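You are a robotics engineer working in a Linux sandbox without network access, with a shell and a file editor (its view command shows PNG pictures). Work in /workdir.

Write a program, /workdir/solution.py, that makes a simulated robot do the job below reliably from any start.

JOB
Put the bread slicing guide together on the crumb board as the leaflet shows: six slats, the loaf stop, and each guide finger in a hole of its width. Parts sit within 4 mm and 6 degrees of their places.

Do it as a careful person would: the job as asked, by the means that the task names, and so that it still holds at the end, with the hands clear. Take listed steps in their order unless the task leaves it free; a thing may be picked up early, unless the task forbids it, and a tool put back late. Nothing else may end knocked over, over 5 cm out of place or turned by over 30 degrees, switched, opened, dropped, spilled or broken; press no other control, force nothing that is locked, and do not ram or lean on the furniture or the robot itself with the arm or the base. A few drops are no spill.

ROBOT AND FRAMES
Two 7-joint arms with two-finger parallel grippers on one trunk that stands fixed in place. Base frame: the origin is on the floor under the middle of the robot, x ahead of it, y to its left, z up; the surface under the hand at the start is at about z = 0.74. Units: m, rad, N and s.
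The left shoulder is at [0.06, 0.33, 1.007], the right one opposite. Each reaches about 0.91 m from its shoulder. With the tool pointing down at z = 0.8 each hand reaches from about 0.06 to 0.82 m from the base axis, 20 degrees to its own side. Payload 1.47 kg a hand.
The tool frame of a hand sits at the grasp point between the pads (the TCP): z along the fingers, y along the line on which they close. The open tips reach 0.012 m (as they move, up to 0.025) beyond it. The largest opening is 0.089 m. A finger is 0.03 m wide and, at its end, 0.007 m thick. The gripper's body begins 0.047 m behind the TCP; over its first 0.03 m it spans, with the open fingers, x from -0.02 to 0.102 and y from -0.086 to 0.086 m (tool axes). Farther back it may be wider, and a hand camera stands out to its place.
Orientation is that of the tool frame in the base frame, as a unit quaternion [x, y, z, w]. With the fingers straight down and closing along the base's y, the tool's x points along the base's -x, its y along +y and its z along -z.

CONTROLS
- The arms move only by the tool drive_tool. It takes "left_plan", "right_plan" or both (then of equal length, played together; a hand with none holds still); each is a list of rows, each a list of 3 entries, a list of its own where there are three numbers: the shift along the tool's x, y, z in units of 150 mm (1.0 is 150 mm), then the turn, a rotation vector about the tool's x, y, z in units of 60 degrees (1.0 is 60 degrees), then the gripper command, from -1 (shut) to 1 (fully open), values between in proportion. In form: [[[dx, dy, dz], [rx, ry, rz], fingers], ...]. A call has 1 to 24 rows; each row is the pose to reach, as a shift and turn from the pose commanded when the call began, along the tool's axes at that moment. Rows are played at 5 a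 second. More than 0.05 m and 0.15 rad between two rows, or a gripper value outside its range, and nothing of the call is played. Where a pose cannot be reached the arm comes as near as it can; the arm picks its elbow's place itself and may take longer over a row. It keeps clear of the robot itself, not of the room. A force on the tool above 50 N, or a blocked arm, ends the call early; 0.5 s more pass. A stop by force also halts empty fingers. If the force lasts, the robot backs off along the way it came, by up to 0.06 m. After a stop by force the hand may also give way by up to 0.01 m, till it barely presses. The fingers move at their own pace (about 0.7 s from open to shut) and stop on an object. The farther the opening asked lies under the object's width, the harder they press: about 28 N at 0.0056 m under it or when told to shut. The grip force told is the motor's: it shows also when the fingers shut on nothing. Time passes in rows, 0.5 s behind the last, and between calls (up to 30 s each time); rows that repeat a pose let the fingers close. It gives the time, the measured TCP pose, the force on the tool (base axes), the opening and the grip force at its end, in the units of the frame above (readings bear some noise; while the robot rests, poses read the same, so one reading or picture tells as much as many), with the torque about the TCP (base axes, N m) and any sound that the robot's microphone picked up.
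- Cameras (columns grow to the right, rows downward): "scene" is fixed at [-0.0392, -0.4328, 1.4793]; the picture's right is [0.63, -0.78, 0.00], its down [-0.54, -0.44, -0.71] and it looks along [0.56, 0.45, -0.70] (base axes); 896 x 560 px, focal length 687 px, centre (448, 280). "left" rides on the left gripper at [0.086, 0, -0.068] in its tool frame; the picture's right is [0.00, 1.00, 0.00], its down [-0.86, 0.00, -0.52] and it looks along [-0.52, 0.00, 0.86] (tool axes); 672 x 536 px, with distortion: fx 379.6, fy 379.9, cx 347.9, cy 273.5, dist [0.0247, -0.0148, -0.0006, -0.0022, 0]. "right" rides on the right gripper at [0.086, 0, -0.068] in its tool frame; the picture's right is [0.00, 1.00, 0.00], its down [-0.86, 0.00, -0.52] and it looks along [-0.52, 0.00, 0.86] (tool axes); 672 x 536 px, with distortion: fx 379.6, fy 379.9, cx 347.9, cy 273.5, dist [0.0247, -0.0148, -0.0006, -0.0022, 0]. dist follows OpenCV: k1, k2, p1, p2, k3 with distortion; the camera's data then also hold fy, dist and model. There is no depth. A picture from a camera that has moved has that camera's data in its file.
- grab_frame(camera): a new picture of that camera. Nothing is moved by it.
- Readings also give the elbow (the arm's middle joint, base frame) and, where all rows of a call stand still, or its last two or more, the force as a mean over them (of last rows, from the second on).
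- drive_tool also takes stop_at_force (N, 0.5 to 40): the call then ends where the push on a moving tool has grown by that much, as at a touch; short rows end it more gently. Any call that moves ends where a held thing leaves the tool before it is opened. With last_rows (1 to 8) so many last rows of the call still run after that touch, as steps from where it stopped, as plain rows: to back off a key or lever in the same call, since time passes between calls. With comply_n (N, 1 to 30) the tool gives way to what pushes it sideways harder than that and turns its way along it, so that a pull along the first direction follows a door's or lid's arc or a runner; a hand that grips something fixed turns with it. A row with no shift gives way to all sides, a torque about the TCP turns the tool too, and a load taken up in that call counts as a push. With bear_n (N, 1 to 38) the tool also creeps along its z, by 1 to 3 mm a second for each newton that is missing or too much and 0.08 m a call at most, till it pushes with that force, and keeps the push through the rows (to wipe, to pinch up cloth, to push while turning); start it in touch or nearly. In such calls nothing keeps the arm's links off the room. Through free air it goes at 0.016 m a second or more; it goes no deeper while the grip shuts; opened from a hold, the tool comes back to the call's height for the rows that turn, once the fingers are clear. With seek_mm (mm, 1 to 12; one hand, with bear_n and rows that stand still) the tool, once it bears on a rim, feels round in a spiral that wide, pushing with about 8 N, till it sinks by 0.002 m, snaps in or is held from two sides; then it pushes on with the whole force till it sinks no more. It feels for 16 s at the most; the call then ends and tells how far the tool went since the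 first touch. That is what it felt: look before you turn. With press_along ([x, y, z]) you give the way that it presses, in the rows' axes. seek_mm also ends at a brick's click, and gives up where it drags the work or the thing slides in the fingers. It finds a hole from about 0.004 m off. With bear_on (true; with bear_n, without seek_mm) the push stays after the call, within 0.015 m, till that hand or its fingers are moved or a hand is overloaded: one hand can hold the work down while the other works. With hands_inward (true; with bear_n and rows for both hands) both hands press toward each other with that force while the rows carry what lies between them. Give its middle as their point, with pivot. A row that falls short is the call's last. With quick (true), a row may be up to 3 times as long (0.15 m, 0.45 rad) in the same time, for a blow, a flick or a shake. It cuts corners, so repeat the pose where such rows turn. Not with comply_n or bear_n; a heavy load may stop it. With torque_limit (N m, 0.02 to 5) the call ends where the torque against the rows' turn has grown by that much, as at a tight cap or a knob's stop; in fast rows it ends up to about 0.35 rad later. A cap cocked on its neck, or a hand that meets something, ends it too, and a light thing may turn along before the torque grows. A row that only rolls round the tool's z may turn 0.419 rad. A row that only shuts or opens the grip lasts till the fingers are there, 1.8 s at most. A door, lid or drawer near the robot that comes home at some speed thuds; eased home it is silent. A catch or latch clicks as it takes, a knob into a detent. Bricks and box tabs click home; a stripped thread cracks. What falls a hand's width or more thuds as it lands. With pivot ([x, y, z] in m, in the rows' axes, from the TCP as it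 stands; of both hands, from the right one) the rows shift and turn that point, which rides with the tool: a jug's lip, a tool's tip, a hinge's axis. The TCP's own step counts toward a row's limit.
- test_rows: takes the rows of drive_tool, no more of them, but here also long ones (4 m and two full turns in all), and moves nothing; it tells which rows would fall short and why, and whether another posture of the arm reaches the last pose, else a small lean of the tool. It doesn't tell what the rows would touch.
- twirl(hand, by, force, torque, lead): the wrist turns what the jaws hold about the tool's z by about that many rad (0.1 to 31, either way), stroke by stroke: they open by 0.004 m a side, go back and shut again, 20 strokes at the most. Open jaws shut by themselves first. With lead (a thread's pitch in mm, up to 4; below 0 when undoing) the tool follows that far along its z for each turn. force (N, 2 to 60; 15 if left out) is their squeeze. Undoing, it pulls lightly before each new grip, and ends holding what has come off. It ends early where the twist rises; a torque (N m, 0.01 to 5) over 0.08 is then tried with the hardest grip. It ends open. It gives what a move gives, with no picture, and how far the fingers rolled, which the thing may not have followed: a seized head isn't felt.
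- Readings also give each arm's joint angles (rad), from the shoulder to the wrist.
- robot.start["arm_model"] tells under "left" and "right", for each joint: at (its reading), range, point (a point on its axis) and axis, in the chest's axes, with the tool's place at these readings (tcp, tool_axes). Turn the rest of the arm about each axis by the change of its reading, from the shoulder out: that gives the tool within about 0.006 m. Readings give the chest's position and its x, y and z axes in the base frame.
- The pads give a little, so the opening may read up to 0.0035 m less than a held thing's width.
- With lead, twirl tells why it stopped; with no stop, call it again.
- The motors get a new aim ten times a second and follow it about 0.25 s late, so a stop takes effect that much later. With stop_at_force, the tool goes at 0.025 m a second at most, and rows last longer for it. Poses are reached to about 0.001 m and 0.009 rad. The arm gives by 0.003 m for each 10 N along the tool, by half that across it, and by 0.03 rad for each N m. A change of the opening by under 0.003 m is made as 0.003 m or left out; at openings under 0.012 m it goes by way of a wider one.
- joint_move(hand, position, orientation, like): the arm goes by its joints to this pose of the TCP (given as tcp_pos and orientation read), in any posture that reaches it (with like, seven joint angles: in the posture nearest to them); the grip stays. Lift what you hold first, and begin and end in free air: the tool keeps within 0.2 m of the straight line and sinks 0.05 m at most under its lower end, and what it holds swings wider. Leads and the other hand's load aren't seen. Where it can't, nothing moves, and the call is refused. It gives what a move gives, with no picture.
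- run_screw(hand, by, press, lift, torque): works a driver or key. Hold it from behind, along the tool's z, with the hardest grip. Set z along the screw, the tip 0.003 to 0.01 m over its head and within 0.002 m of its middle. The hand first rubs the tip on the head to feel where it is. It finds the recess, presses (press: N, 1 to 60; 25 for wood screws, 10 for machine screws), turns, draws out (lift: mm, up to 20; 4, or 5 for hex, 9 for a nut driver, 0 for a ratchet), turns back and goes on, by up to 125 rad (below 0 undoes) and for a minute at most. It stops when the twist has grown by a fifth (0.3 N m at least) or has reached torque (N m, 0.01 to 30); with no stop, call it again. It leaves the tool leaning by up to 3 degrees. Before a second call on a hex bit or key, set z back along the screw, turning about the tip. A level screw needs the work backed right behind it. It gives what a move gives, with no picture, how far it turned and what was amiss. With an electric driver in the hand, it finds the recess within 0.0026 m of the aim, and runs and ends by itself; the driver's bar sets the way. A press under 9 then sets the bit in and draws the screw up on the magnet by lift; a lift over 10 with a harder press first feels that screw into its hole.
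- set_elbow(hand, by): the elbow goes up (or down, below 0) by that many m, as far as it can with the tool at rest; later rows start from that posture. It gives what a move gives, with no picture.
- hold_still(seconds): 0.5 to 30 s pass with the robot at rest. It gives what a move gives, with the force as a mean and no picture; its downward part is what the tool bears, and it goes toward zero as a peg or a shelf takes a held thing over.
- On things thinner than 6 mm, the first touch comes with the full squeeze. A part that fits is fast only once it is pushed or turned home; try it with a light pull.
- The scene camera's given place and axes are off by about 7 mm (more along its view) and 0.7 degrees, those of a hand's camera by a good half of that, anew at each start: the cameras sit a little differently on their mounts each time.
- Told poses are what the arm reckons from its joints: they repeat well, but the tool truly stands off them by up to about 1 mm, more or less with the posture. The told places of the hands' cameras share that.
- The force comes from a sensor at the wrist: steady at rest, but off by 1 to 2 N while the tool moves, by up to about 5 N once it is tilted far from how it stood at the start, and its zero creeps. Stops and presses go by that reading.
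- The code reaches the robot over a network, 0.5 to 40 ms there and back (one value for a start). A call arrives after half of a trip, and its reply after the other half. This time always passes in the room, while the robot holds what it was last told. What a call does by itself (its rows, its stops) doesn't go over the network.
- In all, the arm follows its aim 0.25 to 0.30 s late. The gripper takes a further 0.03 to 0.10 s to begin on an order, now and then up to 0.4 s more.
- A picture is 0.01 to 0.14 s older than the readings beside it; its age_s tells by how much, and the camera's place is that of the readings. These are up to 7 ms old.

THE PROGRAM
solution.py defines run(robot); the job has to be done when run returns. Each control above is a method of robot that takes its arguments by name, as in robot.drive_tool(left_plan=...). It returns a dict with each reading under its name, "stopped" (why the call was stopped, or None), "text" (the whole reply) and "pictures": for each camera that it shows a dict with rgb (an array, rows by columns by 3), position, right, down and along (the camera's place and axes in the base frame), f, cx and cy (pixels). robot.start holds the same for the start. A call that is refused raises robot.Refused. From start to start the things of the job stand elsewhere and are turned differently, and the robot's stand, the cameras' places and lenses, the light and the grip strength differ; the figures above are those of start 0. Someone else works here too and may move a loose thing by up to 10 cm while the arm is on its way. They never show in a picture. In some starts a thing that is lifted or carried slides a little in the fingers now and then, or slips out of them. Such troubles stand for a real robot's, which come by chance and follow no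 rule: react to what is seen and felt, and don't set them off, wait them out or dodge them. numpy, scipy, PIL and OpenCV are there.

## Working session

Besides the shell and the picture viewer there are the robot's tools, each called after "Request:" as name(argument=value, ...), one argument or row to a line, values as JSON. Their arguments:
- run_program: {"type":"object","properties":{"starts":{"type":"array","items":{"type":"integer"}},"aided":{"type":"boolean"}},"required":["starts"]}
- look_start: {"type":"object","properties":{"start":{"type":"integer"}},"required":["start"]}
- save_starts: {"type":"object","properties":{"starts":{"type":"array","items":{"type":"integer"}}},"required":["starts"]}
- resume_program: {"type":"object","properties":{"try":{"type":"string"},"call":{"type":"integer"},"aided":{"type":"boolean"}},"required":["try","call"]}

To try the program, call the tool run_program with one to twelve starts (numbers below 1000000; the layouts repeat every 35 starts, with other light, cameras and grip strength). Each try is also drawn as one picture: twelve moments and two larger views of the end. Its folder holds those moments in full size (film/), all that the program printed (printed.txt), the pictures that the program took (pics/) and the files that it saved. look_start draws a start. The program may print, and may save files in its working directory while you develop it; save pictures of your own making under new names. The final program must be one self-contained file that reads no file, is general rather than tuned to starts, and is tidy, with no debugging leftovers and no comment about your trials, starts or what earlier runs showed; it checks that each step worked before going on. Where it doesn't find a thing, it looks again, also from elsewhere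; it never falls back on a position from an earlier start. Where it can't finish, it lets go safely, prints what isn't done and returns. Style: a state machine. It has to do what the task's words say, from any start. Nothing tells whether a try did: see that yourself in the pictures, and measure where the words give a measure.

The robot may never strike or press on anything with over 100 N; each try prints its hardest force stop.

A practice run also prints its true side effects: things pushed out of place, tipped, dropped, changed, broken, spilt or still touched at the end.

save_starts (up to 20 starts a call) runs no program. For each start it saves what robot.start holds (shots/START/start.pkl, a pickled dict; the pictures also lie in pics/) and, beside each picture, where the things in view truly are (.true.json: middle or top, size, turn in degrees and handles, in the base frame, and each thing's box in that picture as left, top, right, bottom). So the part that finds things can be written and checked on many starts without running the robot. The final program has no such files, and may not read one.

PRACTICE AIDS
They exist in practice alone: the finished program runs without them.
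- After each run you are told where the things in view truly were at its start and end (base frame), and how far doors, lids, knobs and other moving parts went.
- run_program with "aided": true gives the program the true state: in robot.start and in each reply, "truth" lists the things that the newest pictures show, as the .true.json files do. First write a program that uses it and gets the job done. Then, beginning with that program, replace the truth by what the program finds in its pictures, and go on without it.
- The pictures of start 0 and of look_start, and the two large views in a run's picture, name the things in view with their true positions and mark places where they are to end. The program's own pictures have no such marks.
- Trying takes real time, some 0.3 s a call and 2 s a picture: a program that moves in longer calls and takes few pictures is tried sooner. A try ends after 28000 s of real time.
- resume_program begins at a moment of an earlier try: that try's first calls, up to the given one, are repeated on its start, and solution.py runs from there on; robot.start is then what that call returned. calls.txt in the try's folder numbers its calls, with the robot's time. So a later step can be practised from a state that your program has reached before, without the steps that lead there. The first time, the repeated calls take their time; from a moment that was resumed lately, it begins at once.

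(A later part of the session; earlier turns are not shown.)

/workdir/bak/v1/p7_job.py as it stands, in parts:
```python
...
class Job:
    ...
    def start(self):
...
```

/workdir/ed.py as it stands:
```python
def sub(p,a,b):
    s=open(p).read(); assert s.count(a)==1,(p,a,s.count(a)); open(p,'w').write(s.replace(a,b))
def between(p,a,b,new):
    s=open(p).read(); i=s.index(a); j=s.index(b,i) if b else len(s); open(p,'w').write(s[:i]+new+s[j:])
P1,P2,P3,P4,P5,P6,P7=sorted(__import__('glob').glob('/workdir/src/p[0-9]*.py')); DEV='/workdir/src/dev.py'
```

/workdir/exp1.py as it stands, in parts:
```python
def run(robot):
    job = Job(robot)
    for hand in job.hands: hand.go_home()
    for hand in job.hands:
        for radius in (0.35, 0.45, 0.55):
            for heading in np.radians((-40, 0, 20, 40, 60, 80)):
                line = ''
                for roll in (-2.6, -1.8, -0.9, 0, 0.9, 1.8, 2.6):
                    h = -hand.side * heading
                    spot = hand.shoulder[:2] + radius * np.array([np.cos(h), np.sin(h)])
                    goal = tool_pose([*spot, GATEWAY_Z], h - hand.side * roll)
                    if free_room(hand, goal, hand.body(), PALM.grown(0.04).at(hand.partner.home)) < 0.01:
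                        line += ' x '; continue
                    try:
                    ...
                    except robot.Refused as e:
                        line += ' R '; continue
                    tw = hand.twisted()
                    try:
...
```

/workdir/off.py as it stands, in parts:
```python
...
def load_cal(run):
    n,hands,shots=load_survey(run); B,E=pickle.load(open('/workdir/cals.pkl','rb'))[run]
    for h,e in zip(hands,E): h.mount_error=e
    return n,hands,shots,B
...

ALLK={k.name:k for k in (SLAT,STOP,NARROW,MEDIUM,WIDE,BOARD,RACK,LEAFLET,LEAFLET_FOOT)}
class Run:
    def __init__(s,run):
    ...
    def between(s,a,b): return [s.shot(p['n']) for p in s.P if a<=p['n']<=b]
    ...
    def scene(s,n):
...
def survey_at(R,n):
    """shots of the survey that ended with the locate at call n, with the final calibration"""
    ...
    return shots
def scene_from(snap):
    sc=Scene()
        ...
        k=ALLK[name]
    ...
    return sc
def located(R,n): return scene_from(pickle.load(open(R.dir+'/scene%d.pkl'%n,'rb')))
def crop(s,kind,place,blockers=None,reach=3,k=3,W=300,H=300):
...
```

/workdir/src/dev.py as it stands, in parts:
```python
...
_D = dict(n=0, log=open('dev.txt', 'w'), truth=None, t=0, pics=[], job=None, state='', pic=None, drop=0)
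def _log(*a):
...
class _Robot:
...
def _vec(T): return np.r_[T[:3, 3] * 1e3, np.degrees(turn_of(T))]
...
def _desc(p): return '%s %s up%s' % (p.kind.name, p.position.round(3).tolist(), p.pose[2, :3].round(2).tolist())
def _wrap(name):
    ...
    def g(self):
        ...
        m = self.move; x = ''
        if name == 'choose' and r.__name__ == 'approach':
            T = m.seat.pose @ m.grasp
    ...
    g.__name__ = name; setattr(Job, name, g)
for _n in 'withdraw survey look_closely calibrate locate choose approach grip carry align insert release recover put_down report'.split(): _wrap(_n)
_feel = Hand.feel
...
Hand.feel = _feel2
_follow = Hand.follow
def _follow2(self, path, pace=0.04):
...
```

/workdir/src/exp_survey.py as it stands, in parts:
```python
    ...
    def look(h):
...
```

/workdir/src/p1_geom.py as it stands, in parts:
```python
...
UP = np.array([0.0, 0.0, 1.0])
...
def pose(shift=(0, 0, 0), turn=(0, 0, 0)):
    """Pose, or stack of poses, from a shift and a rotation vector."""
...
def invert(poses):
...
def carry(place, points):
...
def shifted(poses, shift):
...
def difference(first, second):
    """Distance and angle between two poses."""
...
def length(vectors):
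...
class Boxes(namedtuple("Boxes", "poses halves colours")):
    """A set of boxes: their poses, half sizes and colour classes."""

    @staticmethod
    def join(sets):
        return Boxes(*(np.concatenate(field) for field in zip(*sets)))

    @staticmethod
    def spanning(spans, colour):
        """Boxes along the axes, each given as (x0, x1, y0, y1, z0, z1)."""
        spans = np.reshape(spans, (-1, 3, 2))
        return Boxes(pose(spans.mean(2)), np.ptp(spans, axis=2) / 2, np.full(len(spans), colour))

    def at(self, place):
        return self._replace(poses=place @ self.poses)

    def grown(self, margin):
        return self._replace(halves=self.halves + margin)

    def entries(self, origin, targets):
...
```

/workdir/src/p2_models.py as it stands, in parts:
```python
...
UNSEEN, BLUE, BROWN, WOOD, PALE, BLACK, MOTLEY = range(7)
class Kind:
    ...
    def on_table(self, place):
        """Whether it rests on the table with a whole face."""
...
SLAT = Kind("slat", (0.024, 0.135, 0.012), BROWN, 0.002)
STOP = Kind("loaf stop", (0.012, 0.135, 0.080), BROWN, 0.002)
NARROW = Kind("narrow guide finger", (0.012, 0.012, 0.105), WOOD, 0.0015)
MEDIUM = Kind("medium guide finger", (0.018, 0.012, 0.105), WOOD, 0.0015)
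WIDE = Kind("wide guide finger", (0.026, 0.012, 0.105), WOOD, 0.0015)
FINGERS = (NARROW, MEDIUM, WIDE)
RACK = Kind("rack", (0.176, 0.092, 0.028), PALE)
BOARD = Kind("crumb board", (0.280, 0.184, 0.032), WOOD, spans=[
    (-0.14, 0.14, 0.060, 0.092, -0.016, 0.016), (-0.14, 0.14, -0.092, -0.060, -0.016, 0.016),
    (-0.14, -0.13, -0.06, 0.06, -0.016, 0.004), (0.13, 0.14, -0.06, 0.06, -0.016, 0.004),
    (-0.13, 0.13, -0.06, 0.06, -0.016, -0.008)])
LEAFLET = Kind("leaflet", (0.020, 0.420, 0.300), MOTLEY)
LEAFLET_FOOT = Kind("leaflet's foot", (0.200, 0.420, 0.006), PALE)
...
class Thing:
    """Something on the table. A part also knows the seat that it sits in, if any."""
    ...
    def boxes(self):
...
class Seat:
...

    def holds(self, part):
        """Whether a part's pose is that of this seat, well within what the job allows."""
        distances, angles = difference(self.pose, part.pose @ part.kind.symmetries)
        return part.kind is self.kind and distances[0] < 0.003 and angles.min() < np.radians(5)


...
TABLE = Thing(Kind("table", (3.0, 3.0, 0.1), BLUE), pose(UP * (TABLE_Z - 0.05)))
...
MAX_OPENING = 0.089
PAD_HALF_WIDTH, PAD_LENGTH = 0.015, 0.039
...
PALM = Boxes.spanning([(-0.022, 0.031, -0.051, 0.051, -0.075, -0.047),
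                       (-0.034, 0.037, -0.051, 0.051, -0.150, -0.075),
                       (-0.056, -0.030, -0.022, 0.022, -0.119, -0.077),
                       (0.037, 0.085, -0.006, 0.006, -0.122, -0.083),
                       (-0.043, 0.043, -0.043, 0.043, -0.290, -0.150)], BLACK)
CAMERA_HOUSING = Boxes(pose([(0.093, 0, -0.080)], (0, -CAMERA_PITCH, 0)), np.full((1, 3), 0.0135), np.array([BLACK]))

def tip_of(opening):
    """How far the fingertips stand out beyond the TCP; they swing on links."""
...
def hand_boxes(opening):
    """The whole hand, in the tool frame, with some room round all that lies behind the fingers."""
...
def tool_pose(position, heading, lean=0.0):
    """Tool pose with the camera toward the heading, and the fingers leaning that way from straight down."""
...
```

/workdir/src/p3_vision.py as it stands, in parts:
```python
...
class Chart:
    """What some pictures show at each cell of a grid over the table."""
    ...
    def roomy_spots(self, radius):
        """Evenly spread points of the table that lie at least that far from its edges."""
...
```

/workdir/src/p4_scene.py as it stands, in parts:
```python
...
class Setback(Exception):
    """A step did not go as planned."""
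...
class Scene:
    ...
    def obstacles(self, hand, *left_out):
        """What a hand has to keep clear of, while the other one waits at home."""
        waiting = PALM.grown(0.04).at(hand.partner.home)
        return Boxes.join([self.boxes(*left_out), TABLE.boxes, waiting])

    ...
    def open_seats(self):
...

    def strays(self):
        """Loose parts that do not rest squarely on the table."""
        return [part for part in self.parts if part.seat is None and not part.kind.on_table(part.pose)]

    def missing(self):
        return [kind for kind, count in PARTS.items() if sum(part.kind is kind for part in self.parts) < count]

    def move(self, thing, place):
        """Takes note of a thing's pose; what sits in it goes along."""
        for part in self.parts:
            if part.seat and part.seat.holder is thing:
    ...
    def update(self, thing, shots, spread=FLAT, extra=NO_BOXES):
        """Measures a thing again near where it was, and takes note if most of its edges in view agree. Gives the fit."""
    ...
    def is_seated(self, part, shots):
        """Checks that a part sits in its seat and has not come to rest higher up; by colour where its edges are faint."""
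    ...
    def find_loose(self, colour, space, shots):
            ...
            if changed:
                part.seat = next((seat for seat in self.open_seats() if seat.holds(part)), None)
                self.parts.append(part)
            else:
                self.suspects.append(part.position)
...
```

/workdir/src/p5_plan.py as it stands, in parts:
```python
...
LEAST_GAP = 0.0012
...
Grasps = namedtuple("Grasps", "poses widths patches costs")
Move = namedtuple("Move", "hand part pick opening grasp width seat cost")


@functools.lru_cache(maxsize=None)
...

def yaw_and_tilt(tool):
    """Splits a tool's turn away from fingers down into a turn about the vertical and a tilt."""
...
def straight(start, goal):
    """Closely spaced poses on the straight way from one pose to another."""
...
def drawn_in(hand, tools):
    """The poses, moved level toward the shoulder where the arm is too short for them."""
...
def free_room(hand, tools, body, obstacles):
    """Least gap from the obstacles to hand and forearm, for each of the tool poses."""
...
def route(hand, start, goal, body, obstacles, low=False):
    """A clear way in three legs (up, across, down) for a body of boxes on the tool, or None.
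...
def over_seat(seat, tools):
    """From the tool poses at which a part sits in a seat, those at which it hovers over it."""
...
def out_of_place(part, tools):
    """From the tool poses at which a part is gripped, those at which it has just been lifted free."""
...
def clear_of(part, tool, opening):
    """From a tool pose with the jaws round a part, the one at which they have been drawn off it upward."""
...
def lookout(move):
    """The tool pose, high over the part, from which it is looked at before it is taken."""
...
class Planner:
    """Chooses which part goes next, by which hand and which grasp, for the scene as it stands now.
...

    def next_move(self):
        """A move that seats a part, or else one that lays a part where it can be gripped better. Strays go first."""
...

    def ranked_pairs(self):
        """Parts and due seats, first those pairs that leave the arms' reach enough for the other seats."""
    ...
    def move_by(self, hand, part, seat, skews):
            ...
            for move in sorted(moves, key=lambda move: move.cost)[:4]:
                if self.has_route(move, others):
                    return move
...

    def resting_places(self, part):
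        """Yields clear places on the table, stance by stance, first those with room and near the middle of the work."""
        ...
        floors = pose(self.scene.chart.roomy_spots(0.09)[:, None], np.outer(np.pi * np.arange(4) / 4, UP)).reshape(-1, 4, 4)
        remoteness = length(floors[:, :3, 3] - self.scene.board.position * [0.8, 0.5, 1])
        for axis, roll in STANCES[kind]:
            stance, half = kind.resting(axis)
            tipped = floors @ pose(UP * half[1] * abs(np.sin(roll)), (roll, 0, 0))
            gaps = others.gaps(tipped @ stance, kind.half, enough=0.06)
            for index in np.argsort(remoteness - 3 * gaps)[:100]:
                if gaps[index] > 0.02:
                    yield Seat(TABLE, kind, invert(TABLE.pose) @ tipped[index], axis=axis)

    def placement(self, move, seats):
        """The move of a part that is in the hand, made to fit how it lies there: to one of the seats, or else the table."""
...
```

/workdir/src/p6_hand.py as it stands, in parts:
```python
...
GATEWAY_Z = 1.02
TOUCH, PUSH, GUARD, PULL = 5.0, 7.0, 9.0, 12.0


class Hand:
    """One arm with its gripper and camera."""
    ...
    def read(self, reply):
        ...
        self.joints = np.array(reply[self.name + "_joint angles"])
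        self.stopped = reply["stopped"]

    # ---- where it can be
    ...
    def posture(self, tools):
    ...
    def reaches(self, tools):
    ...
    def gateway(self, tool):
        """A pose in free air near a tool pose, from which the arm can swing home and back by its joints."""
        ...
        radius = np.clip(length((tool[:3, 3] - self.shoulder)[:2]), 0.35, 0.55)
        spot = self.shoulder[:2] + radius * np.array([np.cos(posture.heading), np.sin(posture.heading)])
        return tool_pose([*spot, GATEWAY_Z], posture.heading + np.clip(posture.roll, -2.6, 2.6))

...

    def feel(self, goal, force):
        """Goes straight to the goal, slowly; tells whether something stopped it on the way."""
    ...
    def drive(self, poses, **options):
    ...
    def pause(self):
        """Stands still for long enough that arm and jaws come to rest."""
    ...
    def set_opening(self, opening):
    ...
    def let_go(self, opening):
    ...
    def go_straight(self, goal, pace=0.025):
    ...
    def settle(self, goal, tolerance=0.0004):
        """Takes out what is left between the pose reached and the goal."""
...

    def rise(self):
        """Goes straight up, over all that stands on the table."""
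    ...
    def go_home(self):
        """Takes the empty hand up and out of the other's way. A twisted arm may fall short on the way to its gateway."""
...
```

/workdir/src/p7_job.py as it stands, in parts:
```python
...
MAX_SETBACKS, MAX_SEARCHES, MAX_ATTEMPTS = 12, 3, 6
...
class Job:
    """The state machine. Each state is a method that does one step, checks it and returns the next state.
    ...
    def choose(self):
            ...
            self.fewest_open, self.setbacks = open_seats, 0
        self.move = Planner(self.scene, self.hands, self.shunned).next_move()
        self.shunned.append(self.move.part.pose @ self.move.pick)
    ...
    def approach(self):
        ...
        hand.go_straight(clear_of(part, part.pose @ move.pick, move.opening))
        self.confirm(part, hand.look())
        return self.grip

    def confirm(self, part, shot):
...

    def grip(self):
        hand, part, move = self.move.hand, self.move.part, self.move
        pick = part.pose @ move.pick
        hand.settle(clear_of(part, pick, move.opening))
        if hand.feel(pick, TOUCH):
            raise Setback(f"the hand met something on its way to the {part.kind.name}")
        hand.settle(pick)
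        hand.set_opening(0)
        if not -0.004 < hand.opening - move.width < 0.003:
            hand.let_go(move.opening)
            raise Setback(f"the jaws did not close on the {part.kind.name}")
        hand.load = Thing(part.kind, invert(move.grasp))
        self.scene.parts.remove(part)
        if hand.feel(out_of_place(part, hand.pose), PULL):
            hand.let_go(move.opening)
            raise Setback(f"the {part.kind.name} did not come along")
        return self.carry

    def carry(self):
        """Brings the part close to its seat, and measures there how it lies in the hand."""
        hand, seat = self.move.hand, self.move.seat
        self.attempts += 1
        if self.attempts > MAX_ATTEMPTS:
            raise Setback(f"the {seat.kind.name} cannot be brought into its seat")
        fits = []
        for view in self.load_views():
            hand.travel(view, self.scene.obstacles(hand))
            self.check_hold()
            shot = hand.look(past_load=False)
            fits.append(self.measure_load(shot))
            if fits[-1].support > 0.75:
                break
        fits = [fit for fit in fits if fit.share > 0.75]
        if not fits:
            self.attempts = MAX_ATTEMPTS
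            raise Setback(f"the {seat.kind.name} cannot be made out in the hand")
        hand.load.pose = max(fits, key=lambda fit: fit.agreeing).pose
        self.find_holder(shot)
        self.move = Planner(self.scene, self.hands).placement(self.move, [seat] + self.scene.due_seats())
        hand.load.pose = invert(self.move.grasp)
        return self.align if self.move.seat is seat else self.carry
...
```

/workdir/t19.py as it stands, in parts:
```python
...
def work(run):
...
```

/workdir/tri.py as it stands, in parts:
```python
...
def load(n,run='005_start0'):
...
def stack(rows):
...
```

```bash
cd /workdir && cat > e1.py <<'EOF'
from ed import *
# --- gateway heading
sub(P6, '''        spot = self.shoulder[:2] + radius * np.array([np.cos(posture.heading), np.sin(posture.heading)])
        return tool_pose([*spot, GATEWAY_Z], posture.heading + np.clip(posture.roll, -2.6, 2.6))''',
'''        heading = np.clip(posture.heading, -1, 1)
        spot = self.shoulder[:2] + radius * np.array([np.cos(heading), np.sin(heading)])
        return tool_pose([*spot, GATEWAY_Z], heading + np.clip(posture.heading + posture.roll - heading, -2.6, 2.6))''')
sub(P4, '''        waiting = PALM.grown(0.04).at(hand.partner.home)
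        return Boxes.join([self.boxes(*left_out), TABLE.boxes, waiting])''',
'''        waiting = [PALM.grown(0.04).at(hand.partner.home), SHOULDER.at(pose(hand.partner.shoulder))]
        return Boxes.join([self.boxes(*left_out), TABLE.boxes] + waiting)''')
sub(P2, '''CAMERA_HOUSING =''', '''SHOULDER = Boxes.spanning([(-0.11, 0.11, -0.11, 0.11, -0.3, 0.35)], PALE)
CAMERA_HOUSING =''')
# --- strays
between(P4, '    def strays(self):', '    def missing(self):', '''    def strays(self):
        """Loose parts that do not rest squarely on the table, or lie where they could get hemmed in."""
        return [part for part in self.parts if part.seat is None
                and (not part.kind.on_table(part.pose) or self.is_cramped(part.kind, part.pose))]

    def is_cramped(self, kind, place):
        """Whether a finger lies so near the board that the growing rows may keep the hands from it."""
        return kind in FINGERS and abs(place[2, 2]) < 0.5 and self.board.boxes.gaps(place, kind.half, enough=1.0) < 0.07

''')
sub(P5, '''                if gaps[index] > 0.02:
''', '''                if gaps[index] > 0.02 and not self.scene.is_cramped(kind, tipped[index] @ stance):
''')
# --- seat first
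sub(P4, '''                part.seat = next((seat for seat in self.open_seats() if seat.holds(part)), None)
                self.parts.append(part)
''', '''                seated = [Thing(seat.kind, seat.pose, seat) for seat in self.open_seats() if seat.holds(part, laxity=3)]
                self.parts.append(next((other for other in seated if self.is_seated(other, shots)), part))
''')
sub(P2, '''    def holds(self, part):
        """Whether a part's pose is that of this seat, well within what the job allows."""
        distances, angles = difference(self.pose, part.pose @ part.kind.symmetries)
        return part.kind is self.kind and distances[0] < 0.003 and angles.min() < np.radians(5)''',
'''    def holds(self, part, laxity=1):
        """Whether a part's pose is that of this seat, well within what the job allows, or within some times that."""
        distances, angles = difference(self.pose, part.pose @ part.kind.symmetries)
        return part.kind is self.kind and distances[0] < laxity * 0.003 and angles.min() < laxity * np.radians(5)''')
# --- nudges
sub(P5, '''Move = namedtuple("Move", "hand part pick opening grasp width seat cost")
''', '''Move = namedtuple("Move", "hand part pick opening grasp width seat cost")
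Nudge = namedtuple("Nudge", "hand part pick opening way")
''')
sub(P5, '''def yaw_and_tilt(tool):''', '''def presses_on(part):
    """Tool poses at which the shut fingertips rest on a part, the best first: upright, high up and near its middle."""
    half, up = part.kind.half, np.abs(part.pose[2, :3]).argmax()
    across, along = (axis for axis in np.argsort(half) if axis != up)
    side, end, heading, lean = np.array(list(itertools.product(
        (0, -1, 1), np.linspace(-0.85, 0.85, 7), np.radians(np.arange(0, 360, 15)), np.radians(np.arange(0, 61, 15))))).T
    points = np.zeros((len(side), 3))
    points[:, up], points[:, across], points[:, along] = np.sign(part.pose[2, up]), side, end
    points = carry(part.pose, points * half)
    tools = tool_pose(points, heading, lean) @ pose(np.outer(lean > 0, (PAD_HALF_WIDTH, 0, 0)) - UP * tip_of(0))
    return tools[np.argsort(0.3 * lean + 0.3 * np.abs(side) + 0.1 * np.abs(end) - 40 * points[:, 2])]


def yaw_and_tilt(tool):''')
between(P5, '    def next_move(self):', '    def ranked_pairs(self):', '''    def next_move(self, may_nudge):
        """The next move, for a stray part if there is one.

        It seats a part if it can, else lays it where it can be gripped better, or else drags it there.
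        """
        pairs, strays = self.ranked_pairs(), self.scene.strays()
        for parts in (strays, dict.fromkeys(part for part, _ in pairs if part not in strays)):
            chosen = [(part, seat) for part, seat in pairs if part in parts]
            firsts = [next(pair for pair in chosen if pair[0] is part) for part in dict(chosen)]
            loose = [part for part in parts if not part.seat]
            moves = (plan(part, seat, skews) for plan, options in (
                (self.best_move, chosen), (self.relay, firsts), (self.relay, [(part, None) for part in loose]))
                for skews in (SQUARE, ASKEW) for part, seat in options)
            nudges = (self.nudge(part, self.drag_ways(part)) for part in loose if may_nudge)
            move = next(filter(None, itertools.chain(moves, nudges)), None)
            if move:
                return move
        raise Setback("no way was found to bring the next part to its seat")

''')
sub(P5, '''    @staticmethod
    def has_route(move, others):
        """Whether the ways to the part and from there to its seat are clear."""
        hand, part, pick, high = move.hand, move.part, move.part.pose @ move.pick, lookout(move)
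        everything = Boxes.join([others, part.boxes])
        descent = drawn_in(hand, straight(high, clear_of(part, pick, move.opening)))
        loaded = Boxes.join([hand_boxes(move.width), part.kind.boxes.at(invert(move.grasp))])
        return (free_room(hand, descent, hand_boxes(move.opening), everything).min() > 0.0005
                and route(hand, hand.gateway(high), high, hand_boxes(MAX_OPENING), everything)
                and route(hand, out_of_place(part, pick), over_seat(move.seat, move.seat.pose @ move.grasp), loaded, others))
''', '''    @staticmethod
    def has_access(move, others):
        """Whether the way to the part is clear."""
        hand, part, high = move.hand, move.part, lookout(move)
        everything = Boxes.join([others, part.boxes])
        descent = drawn_in(hand, straight(high, clear_of(part, part.pose @ move.pick, move.opening)))
        return (free_room(hand, descent, hand_boxes(move.opening), everything).min() > 0.0005
                and route(hand, hand.gateway(high), high, hand_boxes(MAX_OPENING), everything))

    @staticmethod
    def has_route(move, others):
        """Whether the way from the part to its seat is clear."""
        part, seat = move.part, move.seat
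        loaded = Boxes.join([hand_boxes(move.width), part.kind.boxes.at(invert(move.grasp))])
        return route(move.hand, out_of_place(part, part.pose @ move.pick), over_seat(seat, seat.pose @ move.grasp), loaded, others)
''')
sub(P5, "                if self.has_route(move, others):", "                if self.has_access(move, others) and self.has_route(move, others):")
sub(P5, '''        remoteness = length(floors[:, :3, 3] - self.scene.board.position * [0.8, 0.5, 1])
''', '')
sub(P5, '''            gaps = others.gaps(tipped @ stance, kind.half, enough=0.06)
            for index in np.argsort(remoteness - 3 * gaps)[:100]:
''', '''            gaps = others.gaps(tipped @ stance, kind.half, enough=0.06)
            for index in np.argsort(self.remoteness(floors) - 3 * gaps)[:100]:
''')
sub(P5, '''    def resting_places(self, part):''', '''    def remoteness(self, places):
        """How far some places lie from the middle of the work."""
        return length(places[..., :3, 3] - self.scene.board.position * [0.8, 0.5, 1])

    def resting_places(self, part):''')
sub(P5, '''    def placement(self, move, seats):''', '''    def drag_ways(self, part):
        """Level shifts along which a lying part can slide, first those that end with room and near the middle of the work."""
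        if np.abs(part.pose[2, :3]) @ part.kind.half > 0.03:
            return []
        angles = np.radians(np.arange(0, 360, 15))
        ways = np.concatenate([size * np.stack([np.cos(angles), np.sin(angles), 0 * angles], 1) for size in (0.02, 0.05, 0.09)])
        places = shifted(part.pose, ways[:, None] * np.linspace(0, 1, 10)[:, None])
        gaps = self.scene.boxes(part).gaps(places, part.kind.half, enough=0.06)
        spots = self.scene.chart.roomy_spots(0.05)
        inside = length(spots[:, None, :2] - places[:, -1, :2, 3]).min(0) < 0.03
        good = inside & (gaps.min(1) > np.minimum(gaps[:, 0], 0.002) - 0.0005)
        return ways[good][np.argsort((self.remoteness(places[:, -1]) - 5 * gaps[:, -1])[good])]

    def nudge(self, part, ways):
        """A clear press on a part that drags it along the earliest of the ways, or None."""
        options, body = [], hand_boxes(0)
        for hand in self.hands:
            others, tools = self.scene.obstacles(hand, part), presses_on(part)
            tools = tools[hand.reaches(tools) & hand.reaches(out_of_place(part, tools))]
            options.append((hand, others, tools[free_room(hand, tools, body, others) > LEAST_GAP]))
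        for way, (hand, others, tools) in itertools.product(ways, options):
            for share in (1, 0.75, 0.5, 0.25):
                moved = shifted(tools, share * way)
                tools = tools[hand.reaches(moved) & (free_room(hand, moved, body, others) > LEAST_GAP)]
            for tool in tools[:5]:
                nudge = Nudge(hand, part, invert(part.pose) @ tool, 0, way)
                if self.has_access(nudge, others):
                    return nudge
        return None

    def placement(self, move, seats):''')
# --- hand
sub(P6, '''        self.stopped = reply["stopped"]
''', '''        self.lift, self.stopped = reply[self.name + "_force"][2], reply["stopped"]
''')
sub(P6, '''    def feel(self, goal, force):''', '''    def weight(self):
        """The downward force on the resting tool."""
        self.pause()
        return -self.lift

    def feel(self, goal, force):''')
sub(P6, '''    def rise(self):''', '''    def drag(self, way):
        """Moves level while it bears down on what it touches."""
        path = straight(self.pose, shifted(self.pose, way))
        self.drive([self.pose] * 4 + list(path), bear_n=PUSH, press_along=(-self.pose[2, :3]).tolist())

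    def rise(self):''')
sub(P6, "TOUCH, PUSH, GUARD, PULL = 5.0, 7.0, 9.0, 12.0", "TOUCH, PUSH, GUARD, PULL = 5.0, 7.0, 9.0, 12.0\nMAX_WEIGHT = 2.2")
# --- job
sub(P7, "Planner(self.scene, self.hands, self.shunned).next_move()", "Planner(self.scene, self.hands, self.shunned).next_move(may_nudge=self.setbacks < MAX_SETBACKS / 2)")
sub(P7, '''        self.confirm(part, hand.look())
        return self.grip
''', '''        self.confirm(part, hand.look())
        return self.nudge if isinstance(move, Nudge) else self.grip
''')
between(P7, '    def grip(self):', '    def carry(self):', '''    def grip(self):
        """Takes the part and lifts it free. One that is stuck, or brings its holder along, is put back."""
        hand, part, move = self.move.hand, self.move.part, self.move
        pick = part.pose @ move.pick
        hand.settle(clear_of(part, pick, move.opening))
        tare = hand.weight()
        if hand.feel(pick, TOUCH):
            raise Setback(f"the hand met something on its way to the {part.kind.name}")
        hand.settle(pick)
        hand.set_opening(0)
        if not -0.004 < hand.opening - move.width < 0.003:
            hand.let_go(move.opening)
            raise Setback(f"the jaws did not close on the {part.kind.name}")
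        if hand.feel(out_of_place(part, hand.pose), PULL) or hand.weight() - tare > MAX_WEIGHT:
            return self.put_back
        hand.load = Thing(part.kind, invert(move.grasp))
        self.scene.parts.remove(part)
        return self.carry

    def put_back(self):
        """Lets a stuck part go where it was. A loose one may be cocked in a seat, and gets a press on its high end."""
        hand, part, move = self.move.hand, self.move.part, self.move
        hand.feel(part.pose @ move.pick, PUSH)
        hand.let_go(move.opening)
        hand.go_straight(clear_of(part, hand.pose, move.opening))
        hand.go_home()
        self.move = None if part.seat else Planner(self.scene, self.hands).nudge(part, [np.zeros(3)])
        if not self.move:
            raise Setback(f"the {part.kind.name} did not come along")
        return self.approach

    def nudge(self):
        """Presses on the part with the shut fingertips and drags it. New pictures will show what has come of it."""
        hand, part, move = self.move.hand, self.move.part, self.move
        self.setbacks += 1
        if not hand.feel(shifted(part.pose @ move.pick, -UP * 0.025), TOUCH):
            raise Setback(f"the {part.kind.name} was not felt")
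        hand.drag(move.way)
        return self.withdraw

''')
# --- dev hooks
sub(DEV, "        if name == 'choose' and r.__name__ == 'approach':", """        if name in ('choose', 'put_back') and r.__name__ == 'approach' and isinstance(m, Nudge):
            x = 'NUDGE %s %s way %s pick %s' % (m.hand.name, _desc(m.part), m.way * 1e3, _vec(m.part.pose @ m.pick))
        elif name == 'choose' and r.__name__ == 'approach':""")
sub(DEV, "approach grip carry", "approach grip put_back nudge carry")
sub(DEV, "_follow = Hand.follow", """_weight = Hand.weight
def _weight2(self):
    w = _weight(self)
    if self.asked_opening == 0: _log('  weight %.2f width %.1f' % (w - _D['tare'], self.opening * 1e3), _D['job'].move.part.kind.name)
    _D['tare'] = w; return w
Hand.weight = _weight2
_drag = Hand.drag
def _drag2(self, way):
    p = self.pose; _drag(self, way); _log('  drag', (self.pose - p)[:3, 3] * 1e3, _D['last']['text'][:400].replace('\\n', ' | '))
Hand.drag = _drag2
_follow = Hand.follow""")
between(DEV, "def run(robot):", None, '''def run(robot):
    r = _Robot(robot); r.start = dict(r.start)
    if 'left' not in r.start.get('pictures', {}) or 'right' not in r.start['pictures']:
        r.start['pictures'] = {c: robot.grab_frame(camera=c)['pictures'][c] for c in ('left', 'right')}
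        r.start.update({k: v for k, v in robot.hold_still(seconds=0.5).items() if k != 'pictures'})
    _D['rng'] = np.random.default_rng(int(r.start['pictures']['left']['rgb'].sum()) + _D.get('seed', 0))
    try:
        job = _D['job'] = Job(r)
        if 'resume' in _D: _D['resume'](job)
        job.run()
    except Exception:
        _log(_tb.format_exc()); raise
''')
EOF
python e1.py && cat > mkresume.py <<'EOF'
# python mkresume.py RUN LOCATE_CALL -> resume.py (dev extra: scene and calibration of that moment)
import sys,pickle,base64
run,n=sys.argv[1],int(sys.argv[2])
P=pickle.load(open(f'runs/{run}/pics.pkl','rb')); E={p['hand']:p['mount_error'].tolist() for p in P}
S=[(a,b.tolist(),c) for a,b,c in pickle.load(open(f'runs/{run}/scene{n}.pkl','rb'))]
src=open('off.py').read(); i=src.index('def scene_from'); j=src.index('def located')
open('resume.py','w').write('ALLK={k.name:k for k in (SLAT,STOP,NARROW,MEDIUM,WIDE,BOARD,RACK,LEAFLET,LEAFLET_FOOT)}\n'+src[i:j]+f'''
def _resume(job):
    for h in job.hands: h.mount_error=np.array({E!r}[h.name])
    job.scene=scene_from([(a,np.array(b),c) for a,b,c in {S!r}]); job.calibrated=True; job.surveys={int(sys.argv[3]) if len(sys.argv)>3 else 0}
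_D['resume']=_resume
''')
EOF
cat > t32.py <<'EOF'
exec(open('/workdir/off.py').read())
R=Run('015_start11')
for n in (602,793):
    sc=located(R,n); hands=R.hands; hands[0].partner,hands[1].partner=hands[::-1]
    sc.chart=Chart(survey_at(R,n))
    t=time.time(); m=Planner(sc,hands).next_move(True); print(type(m).__name__,m.hand.name,m.part.kind.name,m.part.position,getattr(m,'way',None),(m.part.pose@m.pick)[:3],time.time()-t)
    if isinstance(m,Nudge):
        m.part.pose=shifted(m.part.pose,m.way)
        t=time.time(); m=Planner(sc,hands).next_move(True); print(type(m).__name__,m.hand.name,m.part.kind.name,m.part.position,getattr(m,'way',None),time.time()-t)
R=Run('016_start12'); sc=located(R,714); hands=R.hands; hands[0].partner,hands[1].partner=hands[::-1]
p=[p for p in sc.parts if p.kind is STOP][0]; t=time.time(); m=Planner(sc,hands).nudge(p,[np.zeros(3)]); print(p.pose,m.hand.name,p.pose@m.pick,time.time()-t)
EOF
python t32.py
```

```text
Traceback (most recent call last):
  File "/workdir/t32.py", line 6, in <module>
    t=time.time(); m=Planner(sc,hands).next_move(True); print(type(m).__name__,m.hand.name,m.part.kind.name,m.part.position,getattr(m,'way',None),(m.part.pose@m.pick)[:3],time.time()-t)
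                     ~~~~~~~~~~~~~~~~~~~~~~~~~~~^^^^^^
  File "/workdir/src/p5_plan.py", line 224, in next_move
    move = next(filter(None, itertools.chain(moves, nudges)), None)
  File "/workdir/src/p5_plan.py", line 223, in <genexpr>
    nudges = (self.nudge(part, self.drag_ways(part)) for part in loose if may_nudge)
              ~~~~~~~~~~^^^^^^^^^^^^^^^^^^^^^^^^^^^^
  File "/workdir/src/p5_plan.py", line 378, in nudge
    others, tools = self.scene.obstacles(hand, part), presses_on(part)
                                                      ~~~~~~~~~~^^^^^^
  File "/workdir/src/p5_plan.py", line 70, in presses_on
    tools = tool_pose(points, heading, lean) @ pose(np.outer(lean > 0, (PAD_HALF_WIDTH, 0, 0)) - UP * tip_of(0))
            ~~~~~~~~~^^^^^^^^^^^^^^^^^^^^^^^
  File "/workdir/src/p2_models.py", line 203, in tool_pose
    return pose(position, UP * (heading + np.pi)) @ FINGERS_DOWN @ pose(turn=np.multiply.outer(lean, (0, 1, 0)))
                          ~~~^~~~~~~~~~~~~~~~~~~
ValueError: operands could not be broadcast together with shapes (3,) (2520,) 
```

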